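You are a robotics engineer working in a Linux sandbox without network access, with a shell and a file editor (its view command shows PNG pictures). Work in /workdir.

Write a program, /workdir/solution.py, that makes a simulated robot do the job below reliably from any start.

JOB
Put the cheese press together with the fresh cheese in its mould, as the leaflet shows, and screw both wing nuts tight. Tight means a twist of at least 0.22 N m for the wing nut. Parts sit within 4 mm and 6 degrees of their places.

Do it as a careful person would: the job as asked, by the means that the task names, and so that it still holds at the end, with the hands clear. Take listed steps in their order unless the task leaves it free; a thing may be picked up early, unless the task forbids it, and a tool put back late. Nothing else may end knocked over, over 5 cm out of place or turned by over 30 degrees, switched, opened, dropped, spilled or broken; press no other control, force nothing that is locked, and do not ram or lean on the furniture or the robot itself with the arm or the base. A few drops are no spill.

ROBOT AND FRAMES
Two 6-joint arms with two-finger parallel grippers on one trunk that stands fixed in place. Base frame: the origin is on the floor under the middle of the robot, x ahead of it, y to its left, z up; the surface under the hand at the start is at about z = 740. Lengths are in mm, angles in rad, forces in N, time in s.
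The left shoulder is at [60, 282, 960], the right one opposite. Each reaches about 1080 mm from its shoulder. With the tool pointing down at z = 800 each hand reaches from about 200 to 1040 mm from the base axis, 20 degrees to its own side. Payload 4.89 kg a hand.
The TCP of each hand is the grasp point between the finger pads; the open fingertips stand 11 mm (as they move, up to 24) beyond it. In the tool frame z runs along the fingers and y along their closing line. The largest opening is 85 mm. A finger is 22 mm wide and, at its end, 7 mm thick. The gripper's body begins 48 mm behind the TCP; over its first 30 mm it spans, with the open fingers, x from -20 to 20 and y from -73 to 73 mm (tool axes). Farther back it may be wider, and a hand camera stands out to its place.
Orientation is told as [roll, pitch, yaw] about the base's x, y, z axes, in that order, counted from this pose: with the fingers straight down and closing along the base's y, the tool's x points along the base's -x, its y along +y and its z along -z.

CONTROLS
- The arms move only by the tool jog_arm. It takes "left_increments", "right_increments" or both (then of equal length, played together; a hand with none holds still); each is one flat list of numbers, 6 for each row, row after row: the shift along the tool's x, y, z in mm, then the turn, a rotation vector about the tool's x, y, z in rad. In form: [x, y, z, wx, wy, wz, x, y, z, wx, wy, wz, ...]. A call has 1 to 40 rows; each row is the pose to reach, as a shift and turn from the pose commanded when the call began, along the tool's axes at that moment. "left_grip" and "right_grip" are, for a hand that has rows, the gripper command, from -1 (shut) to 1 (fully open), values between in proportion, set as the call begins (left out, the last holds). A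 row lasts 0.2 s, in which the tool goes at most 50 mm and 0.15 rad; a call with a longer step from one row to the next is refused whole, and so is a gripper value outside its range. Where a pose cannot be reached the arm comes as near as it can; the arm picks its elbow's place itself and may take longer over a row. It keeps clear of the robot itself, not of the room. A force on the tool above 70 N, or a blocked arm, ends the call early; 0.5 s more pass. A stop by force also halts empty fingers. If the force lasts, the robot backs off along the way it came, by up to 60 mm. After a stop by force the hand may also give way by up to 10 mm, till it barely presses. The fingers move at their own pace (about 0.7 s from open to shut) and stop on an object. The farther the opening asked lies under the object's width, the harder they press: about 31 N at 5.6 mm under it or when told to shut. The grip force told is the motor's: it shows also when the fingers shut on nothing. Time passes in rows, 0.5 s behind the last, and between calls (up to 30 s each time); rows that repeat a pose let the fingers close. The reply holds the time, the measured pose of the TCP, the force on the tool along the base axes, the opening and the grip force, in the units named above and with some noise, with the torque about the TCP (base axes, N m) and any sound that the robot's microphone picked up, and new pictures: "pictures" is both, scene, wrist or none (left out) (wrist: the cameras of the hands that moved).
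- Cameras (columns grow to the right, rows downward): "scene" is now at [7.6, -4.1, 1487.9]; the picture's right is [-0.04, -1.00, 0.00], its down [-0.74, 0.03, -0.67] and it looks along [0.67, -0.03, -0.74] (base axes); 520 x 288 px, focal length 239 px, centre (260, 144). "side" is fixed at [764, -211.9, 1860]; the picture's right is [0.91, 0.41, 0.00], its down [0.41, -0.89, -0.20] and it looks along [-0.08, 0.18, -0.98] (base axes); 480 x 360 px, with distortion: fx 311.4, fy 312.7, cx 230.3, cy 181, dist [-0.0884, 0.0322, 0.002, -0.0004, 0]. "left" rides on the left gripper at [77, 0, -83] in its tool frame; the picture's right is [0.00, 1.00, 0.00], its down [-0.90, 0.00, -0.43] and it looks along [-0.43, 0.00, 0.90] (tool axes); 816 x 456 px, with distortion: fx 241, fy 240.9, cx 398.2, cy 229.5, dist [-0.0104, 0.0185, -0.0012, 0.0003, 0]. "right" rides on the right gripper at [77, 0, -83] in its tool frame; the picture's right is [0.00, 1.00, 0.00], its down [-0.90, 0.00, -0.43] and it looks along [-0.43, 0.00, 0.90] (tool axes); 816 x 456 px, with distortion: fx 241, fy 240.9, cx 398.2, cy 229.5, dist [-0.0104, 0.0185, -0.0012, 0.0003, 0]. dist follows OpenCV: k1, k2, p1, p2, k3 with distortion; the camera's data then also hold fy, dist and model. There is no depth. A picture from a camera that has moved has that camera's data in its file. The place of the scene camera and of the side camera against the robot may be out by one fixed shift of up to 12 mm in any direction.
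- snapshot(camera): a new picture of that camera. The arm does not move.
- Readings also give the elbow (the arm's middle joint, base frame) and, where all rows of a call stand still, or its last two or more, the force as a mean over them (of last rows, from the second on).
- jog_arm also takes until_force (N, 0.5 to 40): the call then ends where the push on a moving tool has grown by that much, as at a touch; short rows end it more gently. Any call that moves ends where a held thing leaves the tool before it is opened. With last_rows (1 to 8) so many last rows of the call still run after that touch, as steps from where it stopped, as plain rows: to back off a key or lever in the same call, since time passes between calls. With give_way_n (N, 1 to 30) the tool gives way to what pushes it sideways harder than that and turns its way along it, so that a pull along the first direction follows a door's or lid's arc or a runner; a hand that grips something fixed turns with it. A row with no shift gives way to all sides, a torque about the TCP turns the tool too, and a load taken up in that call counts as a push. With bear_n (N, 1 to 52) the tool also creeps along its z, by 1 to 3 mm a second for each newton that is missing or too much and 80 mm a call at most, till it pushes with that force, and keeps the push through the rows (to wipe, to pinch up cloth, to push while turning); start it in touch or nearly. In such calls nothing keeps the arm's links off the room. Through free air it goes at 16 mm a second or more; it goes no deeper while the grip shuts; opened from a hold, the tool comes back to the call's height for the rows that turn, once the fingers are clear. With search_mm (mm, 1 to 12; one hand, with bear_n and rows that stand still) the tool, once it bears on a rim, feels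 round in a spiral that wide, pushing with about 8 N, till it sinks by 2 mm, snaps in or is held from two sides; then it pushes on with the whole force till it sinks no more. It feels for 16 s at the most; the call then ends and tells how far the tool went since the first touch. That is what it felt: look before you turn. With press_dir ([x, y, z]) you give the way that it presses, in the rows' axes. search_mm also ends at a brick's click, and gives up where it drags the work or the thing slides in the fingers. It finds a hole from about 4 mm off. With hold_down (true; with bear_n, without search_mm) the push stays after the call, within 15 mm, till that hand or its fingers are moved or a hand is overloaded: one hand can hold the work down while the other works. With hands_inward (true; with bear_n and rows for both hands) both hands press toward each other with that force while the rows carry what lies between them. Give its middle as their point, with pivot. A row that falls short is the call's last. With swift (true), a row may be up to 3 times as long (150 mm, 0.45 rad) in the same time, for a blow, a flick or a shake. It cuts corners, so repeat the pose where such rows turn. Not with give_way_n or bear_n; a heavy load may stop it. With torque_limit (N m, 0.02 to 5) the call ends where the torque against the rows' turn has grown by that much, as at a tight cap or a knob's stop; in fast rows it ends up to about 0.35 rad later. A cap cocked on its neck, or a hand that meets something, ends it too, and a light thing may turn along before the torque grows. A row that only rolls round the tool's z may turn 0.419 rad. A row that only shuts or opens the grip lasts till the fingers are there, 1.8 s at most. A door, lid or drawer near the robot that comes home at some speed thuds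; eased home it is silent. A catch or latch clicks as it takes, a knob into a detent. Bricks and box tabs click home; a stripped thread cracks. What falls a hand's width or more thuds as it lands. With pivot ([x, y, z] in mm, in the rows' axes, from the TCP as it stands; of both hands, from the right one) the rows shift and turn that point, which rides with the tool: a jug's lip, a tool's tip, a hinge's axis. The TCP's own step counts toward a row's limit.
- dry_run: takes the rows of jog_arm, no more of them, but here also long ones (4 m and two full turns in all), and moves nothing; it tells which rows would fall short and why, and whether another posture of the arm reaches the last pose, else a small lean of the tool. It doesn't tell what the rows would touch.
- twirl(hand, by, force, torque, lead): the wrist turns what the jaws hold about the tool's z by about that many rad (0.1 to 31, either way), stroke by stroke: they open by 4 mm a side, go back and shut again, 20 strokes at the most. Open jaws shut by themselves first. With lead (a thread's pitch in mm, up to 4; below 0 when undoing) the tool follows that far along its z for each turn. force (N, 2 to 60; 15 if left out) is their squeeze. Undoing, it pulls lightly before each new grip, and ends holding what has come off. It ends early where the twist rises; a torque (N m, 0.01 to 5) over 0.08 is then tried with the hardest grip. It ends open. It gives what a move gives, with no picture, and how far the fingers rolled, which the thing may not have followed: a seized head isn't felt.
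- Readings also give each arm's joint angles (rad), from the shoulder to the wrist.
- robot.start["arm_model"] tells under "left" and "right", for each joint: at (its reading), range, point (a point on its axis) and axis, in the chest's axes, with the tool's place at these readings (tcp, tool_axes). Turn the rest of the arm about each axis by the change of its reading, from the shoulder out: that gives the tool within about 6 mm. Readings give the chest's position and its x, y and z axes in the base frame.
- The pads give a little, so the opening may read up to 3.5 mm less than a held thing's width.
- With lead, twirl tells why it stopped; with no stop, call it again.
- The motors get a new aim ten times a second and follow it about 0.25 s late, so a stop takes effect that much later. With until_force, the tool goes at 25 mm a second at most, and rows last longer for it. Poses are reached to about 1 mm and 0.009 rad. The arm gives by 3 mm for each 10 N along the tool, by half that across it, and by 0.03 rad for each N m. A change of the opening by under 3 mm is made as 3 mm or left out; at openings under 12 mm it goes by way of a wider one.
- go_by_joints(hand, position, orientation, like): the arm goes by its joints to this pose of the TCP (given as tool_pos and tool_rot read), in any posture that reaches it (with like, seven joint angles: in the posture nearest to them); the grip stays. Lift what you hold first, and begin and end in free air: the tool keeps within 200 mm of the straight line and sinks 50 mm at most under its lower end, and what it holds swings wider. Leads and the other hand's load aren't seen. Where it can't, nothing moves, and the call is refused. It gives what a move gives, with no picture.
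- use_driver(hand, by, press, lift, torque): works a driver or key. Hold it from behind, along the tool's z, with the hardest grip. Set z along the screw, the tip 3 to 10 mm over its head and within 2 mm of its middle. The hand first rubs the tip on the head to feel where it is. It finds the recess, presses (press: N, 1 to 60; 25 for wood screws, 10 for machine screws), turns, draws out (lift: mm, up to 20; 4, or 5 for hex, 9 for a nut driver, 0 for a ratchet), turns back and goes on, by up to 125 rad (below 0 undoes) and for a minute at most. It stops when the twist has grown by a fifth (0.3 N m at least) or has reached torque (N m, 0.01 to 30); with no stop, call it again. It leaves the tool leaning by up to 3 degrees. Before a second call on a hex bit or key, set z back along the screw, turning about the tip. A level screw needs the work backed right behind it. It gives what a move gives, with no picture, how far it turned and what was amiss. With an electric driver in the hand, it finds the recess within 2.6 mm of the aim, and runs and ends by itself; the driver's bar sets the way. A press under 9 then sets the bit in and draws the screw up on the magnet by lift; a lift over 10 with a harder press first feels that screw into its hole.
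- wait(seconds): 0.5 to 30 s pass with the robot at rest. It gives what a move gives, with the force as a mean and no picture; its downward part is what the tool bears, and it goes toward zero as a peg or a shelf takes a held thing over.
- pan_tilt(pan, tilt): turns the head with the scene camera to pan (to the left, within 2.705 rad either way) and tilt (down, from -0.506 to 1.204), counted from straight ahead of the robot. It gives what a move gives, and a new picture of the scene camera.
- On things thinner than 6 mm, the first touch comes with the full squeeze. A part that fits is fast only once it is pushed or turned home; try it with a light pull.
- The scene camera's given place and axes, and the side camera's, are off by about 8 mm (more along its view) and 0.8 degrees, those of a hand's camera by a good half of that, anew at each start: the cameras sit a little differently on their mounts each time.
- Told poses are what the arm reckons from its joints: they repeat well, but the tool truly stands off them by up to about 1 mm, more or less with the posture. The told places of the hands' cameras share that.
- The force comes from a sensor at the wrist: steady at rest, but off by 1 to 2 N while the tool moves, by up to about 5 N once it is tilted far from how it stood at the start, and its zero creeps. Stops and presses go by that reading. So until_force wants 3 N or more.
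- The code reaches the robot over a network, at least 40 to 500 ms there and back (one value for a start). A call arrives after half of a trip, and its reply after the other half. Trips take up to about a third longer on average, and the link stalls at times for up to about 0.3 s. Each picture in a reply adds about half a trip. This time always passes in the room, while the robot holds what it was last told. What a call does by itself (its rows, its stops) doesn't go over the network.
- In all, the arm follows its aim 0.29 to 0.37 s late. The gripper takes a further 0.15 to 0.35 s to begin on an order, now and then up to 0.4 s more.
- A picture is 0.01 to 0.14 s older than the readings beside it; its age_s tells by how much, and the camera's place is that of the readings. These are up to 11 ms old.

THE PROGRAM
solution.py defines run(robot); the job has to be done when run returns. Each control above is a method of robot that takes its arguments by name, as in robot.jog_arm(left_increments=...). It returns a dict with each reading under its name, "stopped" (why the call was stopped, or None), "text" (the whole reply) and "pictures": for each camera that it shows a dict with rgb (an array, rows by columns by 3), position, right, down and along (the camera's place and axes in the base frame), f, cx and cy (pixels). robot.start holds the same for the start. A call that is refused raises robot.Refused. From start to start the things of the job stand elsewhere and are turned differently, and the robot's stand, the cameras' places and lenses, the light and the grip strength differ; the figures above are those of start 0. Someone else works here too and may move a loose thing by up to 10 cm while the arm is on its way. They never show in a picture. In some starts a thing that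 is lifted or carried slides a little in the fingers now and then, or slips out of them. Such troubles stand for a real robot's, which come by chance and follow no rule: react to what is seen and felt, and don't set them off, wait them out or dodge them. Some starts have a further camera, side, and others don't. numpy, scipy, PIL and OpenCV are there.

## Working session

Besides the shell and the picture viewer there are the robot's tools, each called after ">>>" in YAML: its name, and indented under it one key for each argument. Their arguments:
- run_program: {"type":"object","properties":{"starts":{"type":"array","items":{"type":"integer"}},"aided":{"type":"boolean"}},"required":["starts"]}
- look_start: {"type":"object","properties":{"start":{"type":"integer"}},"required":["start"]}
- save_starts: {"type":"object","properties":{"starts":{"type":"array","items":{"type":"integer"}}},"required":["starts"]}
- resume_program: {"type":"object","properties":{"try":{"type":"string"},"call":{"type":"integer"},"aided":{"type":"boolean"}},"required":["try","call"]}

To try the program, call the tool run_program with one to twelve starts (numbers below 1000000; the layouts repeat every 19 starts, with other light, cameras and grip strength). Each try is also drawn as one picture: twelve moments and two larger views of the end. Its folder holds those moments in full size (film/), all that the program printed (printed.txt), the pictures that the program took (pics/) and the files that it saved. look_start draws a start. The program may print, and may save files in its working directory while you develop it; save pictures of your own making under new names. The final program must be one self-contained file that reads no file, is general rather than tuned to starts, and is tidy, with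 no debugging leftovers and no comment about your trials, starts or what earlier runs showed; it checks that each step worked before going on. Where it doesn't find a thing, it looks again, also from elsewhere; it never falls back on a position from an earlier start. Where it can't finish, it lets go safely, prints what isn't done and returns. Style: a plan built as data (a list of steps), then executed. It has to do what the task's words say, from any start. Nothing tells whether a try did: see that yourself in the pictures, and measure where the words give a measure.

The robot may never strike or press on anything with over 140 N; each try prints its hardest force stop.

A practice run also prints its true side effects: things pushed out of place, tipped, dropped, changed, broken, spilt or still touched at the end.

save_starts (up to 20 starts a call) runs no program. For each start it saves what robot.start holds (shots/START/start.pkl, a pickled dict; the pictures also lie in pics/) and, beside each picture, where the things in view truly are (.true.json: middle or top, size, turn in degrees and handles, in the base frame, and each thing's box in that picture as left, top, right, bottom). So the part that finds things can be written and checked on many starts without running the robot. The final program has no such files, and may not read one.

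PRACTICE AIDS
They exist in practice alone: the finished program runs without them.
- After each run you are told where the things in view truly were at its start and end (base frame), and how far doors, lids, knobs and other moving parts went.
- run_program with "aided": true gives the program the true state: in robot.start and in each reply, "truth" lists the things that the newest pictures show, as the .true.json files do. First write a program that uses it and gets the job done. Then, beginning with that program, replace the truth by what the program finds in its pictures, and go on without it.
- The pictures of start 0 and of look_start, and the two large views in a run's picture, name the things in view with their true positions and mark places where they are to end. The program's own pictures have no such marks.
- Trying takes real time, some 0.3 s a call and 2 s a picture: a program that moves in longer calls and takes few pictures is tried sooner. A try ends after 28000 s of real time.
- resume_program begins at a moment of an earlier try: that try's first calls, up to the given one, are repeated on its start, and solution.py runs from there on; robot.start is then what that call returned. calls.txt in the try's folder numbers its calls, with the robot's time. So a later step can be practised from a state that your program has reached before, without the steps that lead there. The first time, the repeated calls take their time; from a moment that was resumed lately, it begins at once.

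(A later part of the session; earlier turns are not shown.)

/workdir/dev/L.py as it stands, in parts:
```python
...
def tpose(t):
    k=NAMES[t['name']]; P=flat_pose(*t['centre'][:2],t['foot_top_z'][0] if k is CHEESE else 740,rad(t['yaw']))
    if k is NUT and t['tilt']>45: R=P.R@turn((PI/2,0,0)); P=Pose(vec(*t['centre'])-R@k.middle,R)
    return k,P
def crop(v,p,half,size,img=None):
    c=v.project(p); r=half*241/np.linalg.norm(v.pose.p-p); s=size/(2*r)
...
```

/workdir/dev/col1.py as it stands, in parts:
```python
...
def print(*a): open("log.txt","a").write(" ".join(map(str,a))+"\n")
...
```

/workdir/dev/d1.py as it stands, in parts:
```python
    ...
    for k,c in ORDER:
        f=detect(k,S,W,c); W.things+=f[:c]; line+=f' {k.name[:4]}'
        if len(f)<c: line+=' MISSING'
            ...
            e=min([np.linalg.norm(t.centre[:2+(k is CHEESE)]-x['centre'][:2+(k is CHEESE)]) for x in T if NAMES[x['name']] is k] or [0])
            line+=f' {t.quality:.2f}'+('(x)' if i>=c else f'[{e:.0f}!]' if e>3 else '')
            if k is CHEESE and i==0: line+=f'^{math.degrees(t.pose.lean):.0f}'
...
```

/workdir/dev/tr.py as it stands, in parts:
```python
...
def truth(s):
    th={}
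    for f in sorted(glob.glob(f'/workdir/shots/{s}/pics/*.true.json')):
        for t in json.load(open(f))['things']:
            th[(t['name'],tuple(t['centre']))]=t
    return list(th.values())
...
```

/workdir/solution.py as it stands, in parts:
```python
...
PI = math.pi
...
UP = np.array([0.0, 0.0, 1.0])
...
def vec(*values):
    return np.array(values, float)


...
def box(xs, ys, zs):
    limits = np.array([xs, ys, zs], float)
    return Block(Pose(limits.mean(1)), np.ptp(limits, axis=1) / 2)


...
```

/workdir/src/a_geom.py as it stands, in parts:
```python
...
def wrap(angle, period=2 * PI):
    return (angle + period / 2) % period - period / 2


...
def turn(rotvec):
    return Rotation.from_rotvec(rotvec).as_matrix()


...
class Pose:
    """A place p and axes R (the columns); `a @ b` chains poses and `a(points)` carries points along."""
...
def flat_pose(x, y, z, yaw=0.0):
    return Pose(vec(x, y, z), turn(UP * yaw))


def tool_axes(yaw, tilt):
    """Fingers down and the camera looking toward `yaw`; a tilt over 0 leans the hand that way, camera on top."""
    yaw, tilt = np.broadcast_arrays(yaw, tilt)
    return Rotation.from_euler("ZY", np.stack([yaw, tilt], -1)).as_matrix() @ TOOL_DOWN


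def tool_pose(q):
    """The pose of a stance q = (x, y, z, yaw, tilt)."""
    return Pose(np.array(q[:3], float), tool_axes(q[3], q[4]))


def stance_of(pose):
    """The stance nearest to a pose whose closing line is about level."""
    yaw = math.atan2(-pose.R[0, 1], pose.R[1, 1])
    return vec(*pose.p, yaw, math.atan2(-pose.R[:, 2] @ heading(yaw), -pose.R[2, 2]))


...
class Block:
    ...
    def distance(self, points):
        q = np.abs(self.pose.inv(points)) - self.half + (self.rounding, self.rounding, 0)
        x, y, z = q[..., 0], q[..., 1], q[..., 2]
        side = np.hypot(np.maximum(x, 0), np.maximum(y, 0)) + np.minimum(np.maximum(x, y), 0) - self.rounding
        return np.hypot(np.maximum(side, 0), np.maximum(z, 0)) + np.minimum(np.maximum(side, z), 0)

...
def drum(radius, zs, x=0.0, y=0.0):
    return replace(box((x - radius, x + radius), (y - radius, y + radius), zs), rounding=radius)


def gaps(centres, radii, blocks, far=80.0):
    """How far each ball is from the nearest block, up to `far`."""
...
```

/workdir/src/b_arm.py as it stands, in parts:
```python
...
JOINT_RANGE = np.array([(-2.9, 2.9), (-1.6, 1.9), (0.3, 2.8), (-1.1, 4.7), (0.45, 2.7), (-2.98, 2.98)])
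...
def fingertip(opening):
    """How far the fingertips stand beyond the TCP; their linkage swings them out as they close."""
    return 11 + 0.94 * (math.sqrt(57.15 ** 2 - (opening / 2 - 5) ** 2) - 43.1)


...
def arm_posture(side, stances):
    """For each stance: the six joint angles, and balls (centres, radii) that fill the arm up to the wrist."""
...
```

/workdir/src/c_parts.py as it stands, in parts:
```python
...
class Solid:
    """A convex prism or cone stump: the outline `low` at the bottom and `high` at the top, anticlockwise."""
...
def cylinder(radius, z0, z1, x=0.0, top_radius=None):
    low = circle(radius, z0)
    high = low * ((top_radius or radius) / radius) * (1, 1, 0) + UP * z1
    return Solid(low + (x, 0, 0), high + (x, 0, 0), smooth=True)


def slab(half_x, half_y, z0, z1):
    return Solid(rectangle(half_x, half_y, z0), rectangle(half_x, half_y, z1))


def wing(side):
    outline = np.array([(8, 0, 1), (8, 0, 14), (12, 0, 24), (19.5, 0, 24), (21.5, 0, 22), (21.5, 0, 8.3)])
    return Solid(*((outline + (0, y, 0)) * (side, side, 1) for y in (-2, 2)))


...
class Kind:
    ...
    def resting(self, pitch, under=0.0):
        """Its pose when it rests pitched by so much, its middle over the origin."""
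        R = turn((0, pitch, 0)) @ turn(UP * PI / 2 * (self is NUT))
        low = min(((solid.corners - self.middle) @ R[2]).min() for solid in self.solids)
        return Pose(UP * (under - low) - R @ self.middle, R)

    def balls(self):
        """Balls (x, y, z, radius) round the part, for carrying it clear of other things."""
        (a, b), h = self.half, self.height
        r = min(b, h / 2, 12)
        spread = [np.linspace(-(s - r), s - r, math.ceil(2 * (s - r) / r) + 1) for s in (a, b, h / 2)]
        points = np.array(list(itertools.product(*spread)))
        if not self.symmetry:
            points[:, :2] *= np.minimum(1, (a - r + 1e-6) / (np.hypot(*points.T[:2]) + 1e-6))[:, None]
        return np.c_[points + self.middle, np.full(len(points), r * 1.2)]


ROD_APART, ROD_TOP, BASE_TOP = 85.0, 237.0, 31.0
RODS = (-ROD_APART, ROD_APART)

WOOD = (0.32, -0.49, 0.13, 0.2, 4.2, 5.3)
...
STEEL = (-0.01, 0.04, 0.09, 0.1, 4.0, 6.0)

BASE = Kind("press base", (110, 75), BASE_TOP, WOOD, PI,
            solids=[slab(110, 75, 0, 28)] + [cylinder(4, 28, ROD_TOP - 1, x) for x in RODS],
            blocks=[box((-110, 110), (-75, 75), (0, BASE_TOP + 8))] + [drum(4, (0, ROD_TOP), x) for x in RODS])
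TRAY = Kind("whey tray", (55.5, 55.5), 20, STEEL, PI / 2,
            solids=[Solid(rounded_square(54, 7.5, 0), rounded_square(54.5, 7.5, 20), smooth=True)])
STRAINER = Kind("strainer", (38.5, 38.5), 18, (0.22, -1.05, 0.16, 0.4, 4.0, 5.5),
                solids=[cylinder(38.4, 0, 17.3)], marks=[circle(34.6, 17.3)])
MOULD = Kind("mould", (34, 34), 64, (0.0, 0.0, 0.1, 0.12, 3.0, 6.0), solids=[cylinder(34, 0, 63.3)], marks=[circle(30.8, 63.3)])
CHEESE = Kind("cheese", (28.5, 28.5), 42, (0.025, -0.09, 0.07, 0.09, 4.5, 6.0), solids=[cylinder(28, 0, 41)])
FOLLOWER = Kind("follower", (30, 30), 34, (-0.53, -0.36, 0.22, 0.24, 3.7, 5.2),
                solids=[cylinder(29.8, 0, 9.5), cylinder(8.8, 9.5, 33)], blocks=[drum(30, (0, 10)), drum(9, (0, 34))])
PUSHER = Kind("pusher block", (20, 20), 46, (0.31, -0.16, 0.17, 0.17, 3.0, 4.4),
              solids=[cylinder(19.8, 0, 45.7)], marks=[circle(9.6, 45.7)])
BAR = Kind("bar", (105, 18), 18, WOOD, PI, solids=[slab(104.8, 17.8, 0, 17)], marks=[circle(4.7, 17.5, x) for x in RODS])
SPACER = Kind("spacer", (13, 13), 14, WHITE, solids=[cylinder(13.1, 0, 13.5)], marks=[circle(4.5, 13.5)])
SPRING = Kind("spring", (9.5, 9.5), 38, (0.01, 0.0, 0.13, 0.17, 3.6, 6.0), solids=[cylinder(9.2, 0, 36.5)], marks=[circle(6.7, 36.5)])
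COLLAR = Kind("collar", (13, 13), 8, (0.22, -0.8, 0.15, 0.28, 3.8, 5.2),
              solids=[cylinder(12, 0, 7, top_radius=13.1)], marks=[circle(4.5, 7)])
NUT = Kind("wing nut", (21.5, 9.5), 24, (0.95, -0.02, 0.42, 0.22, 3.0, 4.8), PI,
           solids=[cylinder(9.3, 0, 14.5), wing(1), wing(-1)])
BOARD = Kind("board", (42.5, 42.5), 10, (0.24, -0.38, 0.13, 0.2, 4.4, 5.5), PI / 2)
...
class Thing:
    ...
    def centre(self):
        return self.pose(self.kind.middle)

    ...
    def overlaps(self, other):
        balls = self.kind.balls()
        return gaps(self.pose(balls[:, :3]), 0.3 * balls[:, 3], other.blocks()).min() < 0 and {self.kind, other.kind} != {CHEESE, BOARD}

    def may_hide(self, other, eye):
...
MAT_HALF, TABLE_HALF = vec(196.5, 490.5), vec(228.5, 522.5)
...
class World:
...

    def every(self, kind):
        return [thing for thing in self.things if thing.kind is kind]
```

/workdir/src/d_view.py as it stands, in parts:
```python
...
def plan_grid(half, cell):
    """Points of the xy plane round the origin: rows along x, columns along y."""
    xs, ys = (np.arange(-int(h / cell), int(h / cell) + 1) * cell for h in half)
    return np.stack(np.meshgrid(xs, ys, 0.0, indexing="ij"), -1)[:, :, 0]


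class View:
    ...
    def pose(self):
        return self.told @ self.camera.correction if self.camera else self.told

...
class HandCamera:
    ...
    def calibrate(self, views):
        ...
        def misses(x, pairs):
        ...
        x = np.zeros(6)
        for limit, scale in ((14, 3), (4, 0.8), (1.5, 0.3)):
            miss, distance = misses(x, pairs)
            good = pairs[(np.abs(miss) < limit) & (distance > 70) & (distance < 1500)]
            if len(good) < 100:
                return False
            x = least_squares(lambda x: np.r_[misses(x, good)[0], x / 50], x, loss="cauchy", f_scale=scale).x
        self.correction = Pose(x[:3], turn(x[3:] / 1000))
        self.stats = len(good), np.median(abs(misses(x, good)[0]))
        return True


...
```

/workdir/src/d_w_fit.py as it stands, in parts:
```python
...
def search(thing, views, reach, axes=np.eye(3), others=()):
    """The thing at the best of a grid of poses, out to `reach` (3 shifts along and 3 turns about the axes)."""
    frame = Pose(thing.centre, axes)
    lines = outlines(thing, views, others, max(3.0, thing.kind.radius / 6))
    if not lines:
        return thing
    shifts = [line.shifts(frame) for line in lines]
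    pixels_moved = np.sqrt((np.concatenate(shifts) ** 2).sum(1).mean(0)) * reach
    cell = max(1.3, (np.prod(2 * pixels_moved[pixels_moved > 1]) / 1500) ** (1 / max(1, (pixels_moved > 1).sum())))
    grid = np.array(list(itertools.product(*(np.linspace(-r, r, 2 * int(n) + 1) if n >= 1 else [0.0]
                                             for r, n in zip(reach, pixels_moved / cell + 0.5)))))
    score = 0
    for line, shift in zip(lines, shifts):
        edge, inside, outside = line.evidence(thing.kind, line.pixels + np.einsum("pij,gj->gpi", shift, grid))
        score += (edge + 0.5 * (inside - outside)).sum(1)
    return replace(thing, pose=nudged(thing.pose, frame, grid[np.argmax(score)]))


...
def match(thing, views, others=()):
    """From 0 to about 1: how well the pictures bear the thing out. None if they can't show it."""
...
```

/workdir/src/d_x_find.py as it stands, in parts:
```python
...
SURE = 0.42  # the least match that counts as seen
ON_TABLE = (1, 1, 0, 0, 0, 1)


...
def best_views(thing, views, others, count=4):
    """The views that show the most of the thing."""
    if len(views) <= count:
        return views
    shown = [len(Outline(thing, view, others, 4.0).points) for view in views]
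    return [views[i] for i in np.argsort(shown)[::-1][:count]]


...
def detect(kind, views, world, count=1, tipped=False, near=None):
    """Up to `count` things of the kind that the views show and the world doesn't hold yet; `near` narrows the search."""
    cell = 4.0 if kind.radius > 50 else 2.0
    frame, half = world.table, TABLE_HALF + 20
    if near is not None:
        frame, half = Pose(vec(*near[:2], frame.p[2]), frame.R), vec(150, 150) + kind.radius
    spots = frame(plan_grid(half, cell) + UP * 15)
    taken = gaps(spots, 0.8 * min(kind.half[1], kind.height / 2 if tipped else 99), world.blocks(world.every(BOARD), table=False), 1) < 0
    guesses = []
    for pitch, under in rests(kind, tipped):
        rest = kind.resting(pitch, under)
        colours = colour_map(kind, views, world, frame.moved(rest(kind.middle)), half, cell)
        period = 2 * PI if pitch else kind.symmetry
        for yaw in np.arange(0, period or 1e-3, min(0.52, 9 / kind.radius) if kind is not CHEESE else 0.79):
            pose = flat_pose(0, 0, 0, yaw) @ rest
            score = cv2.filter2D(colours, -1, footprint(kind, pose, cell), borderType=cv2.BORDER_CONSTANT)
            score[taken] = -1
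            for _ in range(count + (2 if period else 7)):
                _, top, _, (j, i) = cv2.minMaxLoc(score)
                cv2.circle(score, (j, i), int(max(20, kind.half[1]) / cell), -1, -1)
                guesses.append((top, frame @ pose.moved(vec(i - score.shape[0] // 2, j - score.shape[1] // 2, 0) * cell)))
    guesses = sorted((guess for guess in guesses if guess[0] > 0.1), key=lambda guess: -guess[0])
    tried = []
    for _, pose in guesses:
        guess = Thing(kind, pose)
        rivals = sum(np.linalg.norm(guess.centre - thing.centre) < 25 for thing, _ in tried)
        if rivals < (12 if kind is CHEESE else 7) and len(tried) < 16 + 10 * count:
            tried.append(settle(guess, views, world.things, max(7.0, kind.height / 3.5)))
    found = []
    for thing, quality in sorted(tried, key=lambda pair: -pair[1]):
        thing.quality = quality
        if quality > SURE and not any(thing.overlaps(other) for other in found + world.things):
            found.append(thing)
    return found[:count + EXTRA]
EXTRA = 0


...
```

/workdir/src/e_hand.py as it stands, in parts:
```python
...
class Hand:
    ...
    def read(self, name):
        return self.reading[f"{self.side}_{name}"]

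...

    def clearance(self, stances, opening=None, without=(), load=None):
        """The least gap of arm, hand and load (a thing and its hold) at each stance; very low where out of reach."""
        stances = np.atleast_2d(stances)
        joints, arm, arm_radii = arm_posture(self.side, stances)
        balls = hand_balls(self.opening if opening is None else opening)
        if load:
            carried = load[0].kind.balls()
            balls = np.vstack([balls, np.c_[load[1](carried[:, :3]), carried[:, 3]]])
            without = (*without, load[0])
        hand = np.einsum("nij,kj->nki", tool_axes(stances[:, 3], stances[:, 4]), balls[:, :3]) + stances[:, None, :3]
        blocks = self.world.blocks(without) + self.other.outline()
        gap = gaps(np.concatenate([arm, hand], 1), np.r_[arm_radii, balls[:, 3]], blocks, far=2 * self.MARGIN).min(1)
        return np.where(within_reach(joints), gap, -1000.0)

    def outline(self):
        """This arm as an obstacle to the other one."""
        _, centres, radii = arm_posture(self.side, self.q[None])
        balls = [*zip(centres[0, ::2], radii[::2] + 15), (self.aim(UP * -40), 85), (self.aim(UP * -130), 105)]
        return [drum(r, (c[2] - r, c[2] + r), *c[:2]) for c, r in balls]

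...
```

```bash
cd /workdir; python - <<'E'
p='src/c_parts.py'; s=open(p).read()
s=s.replace("""    outline = np.array([(8, 0, 1), (8, 0, 14), (12, 0, 24), (19.5, 0, 24), (21.5, 0, 22), (21.5, 0, 8.3)])
    return Solid(*((outline + (0, y, 0)) * (side, side, 1) for y in (-2, 2)))
""","""    outline = np.array([(0, 8, 1), (0, 8, 14), (0, 12, 24), (0, 19.5, 24), (0, 21.5, 22), (0, 21.5, 8.3)])
    return Solid(*((outline + (x, 0, 0)) * (side, side, 1) for x in (2, -2)))
""")
s=s.replace("R = turn((0, pitch, 0)) @ turn(UP * PI / 2 * (self is NUT))","R = turn((0, pitch, 0))")
s=s.replace('NUT = Kind("wing nut", (21.5, 9.5)','NUT = Kind("wing nut", (9.5, 21.5)')
s=s.replace("        r = min(b, h / 2, 12)\n","        r = min(a, b, h / 2, 12)\n")
s=s.replace("""BASE = Kind("press base", (110, 75), BASE_TOP, WOOD, PI,
            solids=[slab(110, 75, 0, 28)] + [cylinder(4, 28, ROD_TOP - 1, x) for x in RODS],
            blocks=[box((-110, 110), (-75, 75), (0, BASE_TOP + 8))] + [drum(4, (0, ROD_TOP), x) for x in RODS])
""","""BASE = Kind("press base", (110, 75), 28, WOOD, PI, blocks=[box((-110, 110), (-75, 75), (0, 39))])
SHAFTS = Kind("rods", (89, 4), ROD_TOP, STEEL, PI, solids=[cylinder(4.5, 28, 216, x) for x in RODS],
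              blocks=[drum(4, (0, ROD_TOP), x) for x in RODS])
ROD_ENDS = replace(SHAFTS, name="rod ends", solids=[cylinder(4, 210, ROD_TOP - 0.5, x) for x in RODS])
""")
s=s.replace("ROD_APART, ROD_TOP, BASE_TOP = 85.0, 237.0, 31.0\nRODS = (-ROD_APART, ROD_APART)\n","RODS, ROD_TOP = (-85.0, 85.0), 237.0\n")
s=s.replace("""        return gaps(self.pose(balls[:, :3]), 0.3 * balls[:, 3], other.blocks()).min() < 0 and {self.kind, other.kind} != {CHEESE, BOARD}
""","""        return gaps(self.pose(balls[:, :3]), 0.3 * balls[:, 3], other.blocks()).min() < 0
""")
s=s.replace("""    def every(self, kind):
        return [thing for thing in self.things if thing.kind is kind]
""","""    def every(self, *kinds):
        return [thing for thing in self.things if thing.kind in kinds]

    def the(self, kind):
        return self.every(kind)[0]

    def press(self):
        \"\"\"The base and all that has been fitted to it, without the rods.\"\"\"
        return [thing for thing in self.things if thing.fitted and thing.kind not in (SHAFTS, ROD_ENDS)]

    def shift_press(self, part, pose):
        \"\"\"Moves the whole press so that this part of it has that pose.\"\"\"
        change = pose @ part.pose.inv
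        for thing in self.things:
            if thing.fitted:
                thing.pose = change @ thing.pose
""")
open(p,'w').write(s)
p='src/d_w_fit.py'; s=open(p).read()
s=s.replace("max(3.0, thing.kind.radius / 6)","max(3.0, min(thing.kind.half) / 5)")
open(p,'w').write(s)
p='src/d_view.py'; s=open(p).read()
s=s.replace("        self.stats = len(good), np.median(abs(misses(x, good)[0]))\n","")
open(p,'w').write(s)
p='src/d_x_find.py'; s=open(p).read()
s=s.replace("ON_TABLE = (1, 1, 0, 0, 0, 1)\n","")
s=s.replace("""    spots = frame(plan_grid(half, cell) + UP * 15)
    taken = gaps(spots, 0.8 * min(kind.half[1], kind.height / 2 if tipped else 99), world.blocks(world.every(BOARD), table=False), 1) < 0
""","""    stacked = world.every(CHEESE if kind is BOARD else BOARD)
    spots = frame(plan_grid(half, cell) + UP * 15)
    taken = gaps(spots, 0.8 * min(kind.half), world.blocks(stacked, table=False), 1) < 0
""")
s=s.replace("int(max(20, kind.half[1]) / cell)","int(max(20, min(kind.half)) / cell)")
s=s.replace("""        thing.quality = quality
        if quality > SURE and not any(thing.overlaps(other) for other in found + world.things):
            found.append(thing)
    return found[:count + EXTRA]
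EXTRA = 0
""","""        if quality > SURE and not any(thing.overlaps(other) for other in found + world.things if other not in stacked):
            found.append(thing)
    return found[:count]
""")
open(p,'w').write(s)
p='dev/L.py'; s=open(p).read()
s=s.replace("    if k is NUT and t['tilt']>45: R=P.R@turn((PI/2,0,0)); P=Pose(vec(*t['centre'])-R@k.middle,R)\n","    if k is NUT and t['tilt']>45: R=P.R@turn((PI/2,0,0)); P=Pose(vec(*t['centre'])-R@k.middle,R)\n    if k is NUT: P=P@flat_pose(0,0,0,PI/2)\n")
open(p,'w').write(s)
p='dev/d1.py'; s=open(p).read()
s=s.replace("W.things+=f[:c];","Q=[match(t,best_views(t,S,W.things),W.things) for t in f]; W.things+=f[:c]; W.things+=[Thing(x,f[0].pose) for x in(SHAFTS,ROD_ENDS) if k is BASE];").replace("{t.quality:.2f}","{Q[i]:.2f}")
open(p,'w').write(s)
E
cd dev; (OMP_NUM_THREADS=1 python d1.py 19 20 21 23 24 25 > /tmp/o1 & OMP_NUM_THREADS=1 python d1.py 26 28 32 33 36 > /tmp/o2; wait; cat /tmp/o1 /tmp/o2 | cut -d'|' -f2); cat tr.py; python -c "
import tr; print(tr.truth(0)[0]); print([ (t['name'],t.get('size')) for t in tr.truth(0)])"
```

```text
 pres 0.85 whey 0.91 moul 1.02 chee 1.08^20 bar 0.72 boar 0.77 stra 0.93 foll 0.66 push 0.61 wing 0.61 0.62 spac 1.09 1.04 spri 0.74 0.69 coll 0.81 0.81 14s
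 pres 0.94 whey 0.87 moul 1.09 chee 1.11^0 bar 0.99 boar 0.84 stra 1.03 foll 0.61 push 0.64 wing 0.58 0.58 spac 1.02 0.95 spri 0.89 0.73 coll 0.88 0.83 14s
 pres 0.74 whey 1.10 moul 1.09 chee 1.11[3!]^19 bar 0.67 boar 0.86 stra 0.82 foll 0.56 push 0.60 wing 0.59 0.58 spac 1.00 0.96 spri 0.75 0.71 coll 0.90 0.86 13s
 pres 0.88 whey 1.08 moul 1.03 chee 1.07^0 bar 1.07 boar 0.75 stra 0.96 foll 0.55 push 0.62 wing 0.68 0.48 spac 1.09 1.01 spri 0.79 0.51 coll 0.89 0.55 14s
 pres 0.91 whey 1.12 moul 1.13 chee 1.06^3 bar 0.90 boar 0.74 stra 0.91 foll 0.66 push 0.60 wing 0.63 0.62 spac 1.08 1.09 spri 0.66 0.64 coll 0.92 0.91 13s
 pres 0.89 whey 1.06 moul 0.85 chee 1.09[3!]^1 bar 0.66 boar 0.81 stra 0.90 foll 0.67 push 0.65 wing 0.64 0.58 spac 1.01 0.94 spri MISSING 0.64 coll 0.90 0.85 13s
 pres 0.83 whey 0.98 moul 1.10 chee 1.10^1 bar 0.75 boar 0.79 stra 0.89 foll 0.50 push 0.61 wing 0.65 0.56 spac 1.03 0.97 spri 0.72 0.58 coll 0.89 0.86 14s
 pres 0.80 whey 0.89 moul 0.97 chee 1.02[3!]^3 bar 0.88 boar 0.76 stra 0.95 foll 0.61 push 0.66 wing 0.65 0.58 spac 1.00 0.88 spri 0.66 0.62 coll 0.88 0.87 14s
 pres 0.85 whey 1.12 moul 1.09 chee 1.08^21 bar 0.75 boar 0.83 stra 0.84 foll 0.69 push 0.68 wing 0.65 0.58 spac 1.11 1.09 spri 0.75 0.73 coll 0.93 0.90 13s
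 pres 0.83 whey 0.76 moul 1.10 chee 1.12^0 bar 0.97 boar 0.80 stra 0.89 foll 0.60 push 0.63 wing 0.62 0.54 spac 1.06 0.94 spri 0.79 0.69 coll 0.85 0.50 14s
 pres 0.88 whey 0.89 moul 1.03 chee 1.07^0 bar 0.74 boar 0.79 stra 0.91 foll 0.57 push 0.77 wing 0.65 0.58 spac 1.03 0.98 spri 0.81 0.71 coll 0.89 0.87 13s
import json,glob,pickle,numpy as np
def truth(s):
    th={}
    for f in sorted(glob.glob(f'/workdir/shots/{s}/pics/*.true.json')):
        for t in json.load(open(f))['things']:
            th[(t['name'],tuple(t['centre']))]=t
    return list(th.values())
def start(s): return pickle.load(open(f'/workdir/shots/{s}/start.pkl','rb'))
{'name': 'cheese press base', 'centre': [656.0, 26.0, 858.0], 'size': [220.0, 150.0, 237.0], 'yaw': -92.0, 'tilt': 0, 'foot_top_z': [740.0, 977.0], 'box': [198, 130, 262, 210]}
[('cheese press base', [220.0, 150.0, 237.0]), ('whey tray', [111.0, 111.0, 20.0]), ('mould strainer', [77.0, 77.0, 18.0]), ('cheese mould', [68.0, 68.0, 64.0]), ('fresh cheese', [57.0, 57.0, 42.0]), ('press follower', [60.0, 60.0, 34.0]), ('pusher block', [40.0, 40.0, 46.0]), ('press bar', [210.0, 36.0, 18.0]), ('spring spacer', [26.0, 26.0, 14.0]), ('press spring', [19.0, 19.0, 38.0]), ('brass collar', [26.0, 26.0, 8.0]), ('spring spacer', [26.0, 26.0, 14.0]), ('press spring', [19.0, 19.0, 38.0]), ('brass collar', [26.0, 26.0, 8.0]), ('wing nut', [43.0, 19.0, 24.0]), ('wing nut', [43.0, 19.0, 24.0])]
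```

```bash
cd /workdir
cat > src/f_grip.py <<'E'


# ---------------------------------------------------------------- choosing how to take a part and how to set it down

PAD = 11.0  # half the width of a finger
TILTS = (0, 0.2, -0.2, 0.4, -0.35, 0.6)
TILTS_WHEN_LYING = np.radians([-40, -50, 50, 90, -90])
TILT_RANGE = (-0.73, 0.95)


@dataclass(frozen=True)
class Grip:
    width: float            # of what lies between the pads
    level: float            # how far over the part's bottom the fingertips stay
    spare: float = 16.0     # the fingers open wider by this much to go round the part,
    slack: float = 9.0      # and by this much to let it go;
    squeeze: float = 10.0   # to hold it they are told to shut by this much
    spots: tuple = ((0, 0),)


GRIPS = {
    TRAY: Grip(2, 9, spare=18, slack=12, spots=((0, 54.5), (0, -54.5))),
    STRAINER: Grip(77, 8, spare=8, slack=8),
    MOULD: Grip(68, 44),
    CHEESE: Grip(57, 26, slack=2.5, squeeze=1.7),
    FOLLOWER: Grip(18, 22, slack=8),
    PUSHER: Grip(40, 28),
    BAR: Grip(36, 4, spots=((15, 0),)),
    SPACER: Grip(26, 3),
    SPRING: Grip(19, 20),
    COLLAR: Grip(26, 1.8),
    NUT: Grip(43, 7, spare=13),
}


def ways_to_grip(kind, lying):
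    """Poses of the tool in the part's frame; the fingers always close along the part's y."""
    grip = GRIPS[kind]
    for tilt, spot in itertools.product(TILTS_WHEN_LYING if lying else TILTS, grip.spots):
        sin, cos, R = math.sin(tilt), math.cos(tilt), tool_axes(0, tilt)
        if lying:
            depth = min(kind.half[0] - 1.5, 14) - PAD * cos
            tips = vec(-np.sign(tilt) * depth, 0, max(3 + PAD * abs(sin), kind.height / 2 - 4))
        else:
            tips = vec(spot[0] - 12 * sin, spot[1], grip.level + PAD * abs(sin))
        yield Pose(tips - R[:, 2] * fingertip(grip.width), R)


def lies(pose):
    return pose.lean > 1.0


def alike(kind, pose, any_turn=False):
    """The poses that the part could as well be said to have, each with its y axis level."""
    if pose.lean > 0.08:
        R, turns = turn(UP * math.atan2(*pose.R[1::-1, 2])) @ turn((0, pose.lean, 0)), (0, PI)
    elif kind.symmetry and not any_turn:
        R, turns = turn(UP * pose.yaw), np.arange(0, 2 * PI - 0.01, kind.symmetry)
    else:
        R, turns = np.eye(3), np.arange(24) * PI / 12
    centred = Pose(pose(kind.middle), R)
    return [centred @ flat_pose(*-kind.middle, angle) for angle in turns]


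@dataclass
class Move:
    """How a hand takes a thing to a goal."""
    hand: Hand
    pick: np.ndarray
    place: np.ndarray
    goal: Pose
    merit: float


def merits(hand, stances, opening, without, sweep=0.0):
    """How much room each stance has, down to it from above and while rolling on by `sweep`, less its awkwardness."""
    room = np.where((stances[:, 4] > TILT_RANGE[0]) & (stances[:, 4] < TILT_RANGE[1]), 30.0, -1000.0)
    shifts = [(rise, 0) for rise in (0, 18, 45, 75, 110, 150)] + [(-30, -roll) for roll in np.arange(0, sweep, 0.26)]
    for rise, roll in shifts:
        open_ = room > 0
        if open_.any():
            there = stances[open_] + (0, 0, rise, roll, 0)
            room[open_] = np.minimum(room[open_], hand.clearance(there, opening, without, table=rise > 0))
    joints = arm_posture(hand.side, stances)[0]
    to_limit = np.minimum(joints - JOINT_RANGE[:, 0], JOINT_RANGE[:, 1] - joints).min(1)
    return np.where(room > 2, 25 - 100 / room.clip(2) - 10 * np.abs(stances[:, 4]) + 8 * to_limit.clip(0, 0.6), -1000.0)


def best_move(hands, thing, goal, sweep=0.0):
    """The roomiest way for one of the hands to take the thing to the goal, or None."""
    kind, grip, best = thing.kind, GRIPS[thing.kind], None
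    starts, ends = alike(kind, thing.pose), alike(kind, goal, any_turn=kind is NUT)
    for hand, tool in itertools.product(hands, ways_to_grip(kind, lies(thing.pose))):
        picks, places = (np.array([stance_of(pose @ tool) for pose in poses]) for poses in (starts, ends))
        at_pick = merits(hand, picks, grip.width + grip.spare, [thing, *hand.world.under(thing.pose, kind)])
        if at_pick.max() > -100:
            at_place = merits(hand, places, grip.width + grip.slack, [thing, *hand.world.under(goal, kind)], sweep)
            turned = np.abs(wrap(picks[:, None, 3] - places[:, 3]))
            merit = at_pick[:, None] + at_place - 0.5 * turned
            i, j = np.unravel_index(merit.argmax(), merit.shape)
            if merit[i, j] > (best.merit if best else -100):
                best = Move(hand, picks[i], places[j], goal, merit[i, j])
    return best


def free_spots(world, thing):
    """Places on the mat with room for the thing and the fingers, the nearest first and none too close to another."""
    spots = world.table(plan_grid(MAT_HALF - thing.kind.radius - 10, 20.0)).reshape(-1, 3)
    blocks = world.blocks([thing], table=False)
    room = np.min([gaps(spots + UP * z, thing.kind.radius, blocks) for z in (5, 60, 120)], 0)
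    cost = np.where(room > 22, np.linalg.norm(spots - thing.centre, axis=1) - 2 * room, np.inf)
    while np.isfinite(cost).any():
        spot = spots[cost.argmin()]
        cost[np.linalg.norm(spots - spot, axis=1) < 55] = np.inf
        yield spot


def plan_move(hands, thing, seat, sweep=0.0, detours=2):
    """The move to the seat; if there is none, the first of some moves by way of free spots that lead there."""
    direct = None if lies(thing.pose) else best_move(hands, thing, seat, sweep)
    if direct or not detours:
        return direct
    kind, world = thing.kind, hands[0].world
    spots = list(itertools.islice(free_spots(world, thing), 25))
    attempts = [(Pose(spot), 0) for spot in spots]
    if lies(thing.pose) and detours > 1:
        attempts[5:5] = [(flat_pose(*spot, yaw) @ kind.resting(PI / 2), 1) for spot in spots[:4] for yaw in np.arange(4) * PI / 2]
    for goal, more in attempts[:None if detours > 1 else 3]:
        move = best_move(hands, thing, goal)
        if move:
            was, thing.pose = thing.pose, goal
            onward = plan_move(hands, thing, seat, sweep, more)
            thing.pose = was
            if onward:
                return move
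    return None


def stance_for(goal, kind, hold, planned):
    """The stance near the planned one that brings a part with this hold upright to the goal."""
    if lies(goal):
        return planned
    yaw = (tool_pose(planned) @ hold).yaw
    if kind in (TRAY, BAR):
        yaw += wrap(goal.yaw - yaw, kind.symmetry)
    _, _, _, yaw, tilt = stance_of(flat_pose(*goal.p, yaw) @ hold.inv)
    return vec(*(goal.p - tool_axes(yaw, tilt) @ hold.p), planned[3] + wrap(yaw - planned[3]), tilt)
E
python - <<'E'
p='/workdir/src/c_parts.py'; s=open(p).read()
s=s.replace('''    def press(self):
        """The base and all that has been fitted to it, without the rods."""
        return [thing for thing in self.things if thing.fitted and thing.kind not in (SHAFTS, ROD_ENDS)]
''','''    def under(self, pose, kind):
        """What a part with this pose stands on or in, and the fingers may therefore come near to."""
        base = self.the(BASE)
        if base.blocks()[0].distance(vec(*pose(kind.middle)[:2], base.centre[2])) < 0:
            return [thing for thing in self.things if thing.fitted and thing.kind not in (SHAFTS, ROD_ENDS)]
        return self.every(BOARD) if kind is CHEESE else []
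''')
open(p,'w').write(s)
p='/workdir/src/e_hand.py'; s=open(p).read()
s=s.replace("def clearance(self, stances, opening=None, without=(), load=None):","def clearance(self, stances, opening=None, without=(), load=None, table=True):")
s=s.replace("blocks = self.world.blocks(without) + self.other.outline()","blocks = self.world.blocks(without, table) + (self.other.outline() if self.busy else [])")
open(p,'w').write(s)
E
grep -n "busy" src/*.py
```

```text
src/e_hand.py:53:        blocks = self.world.blocks(without, table) + (self.other.outline() if self.busy else [])
```

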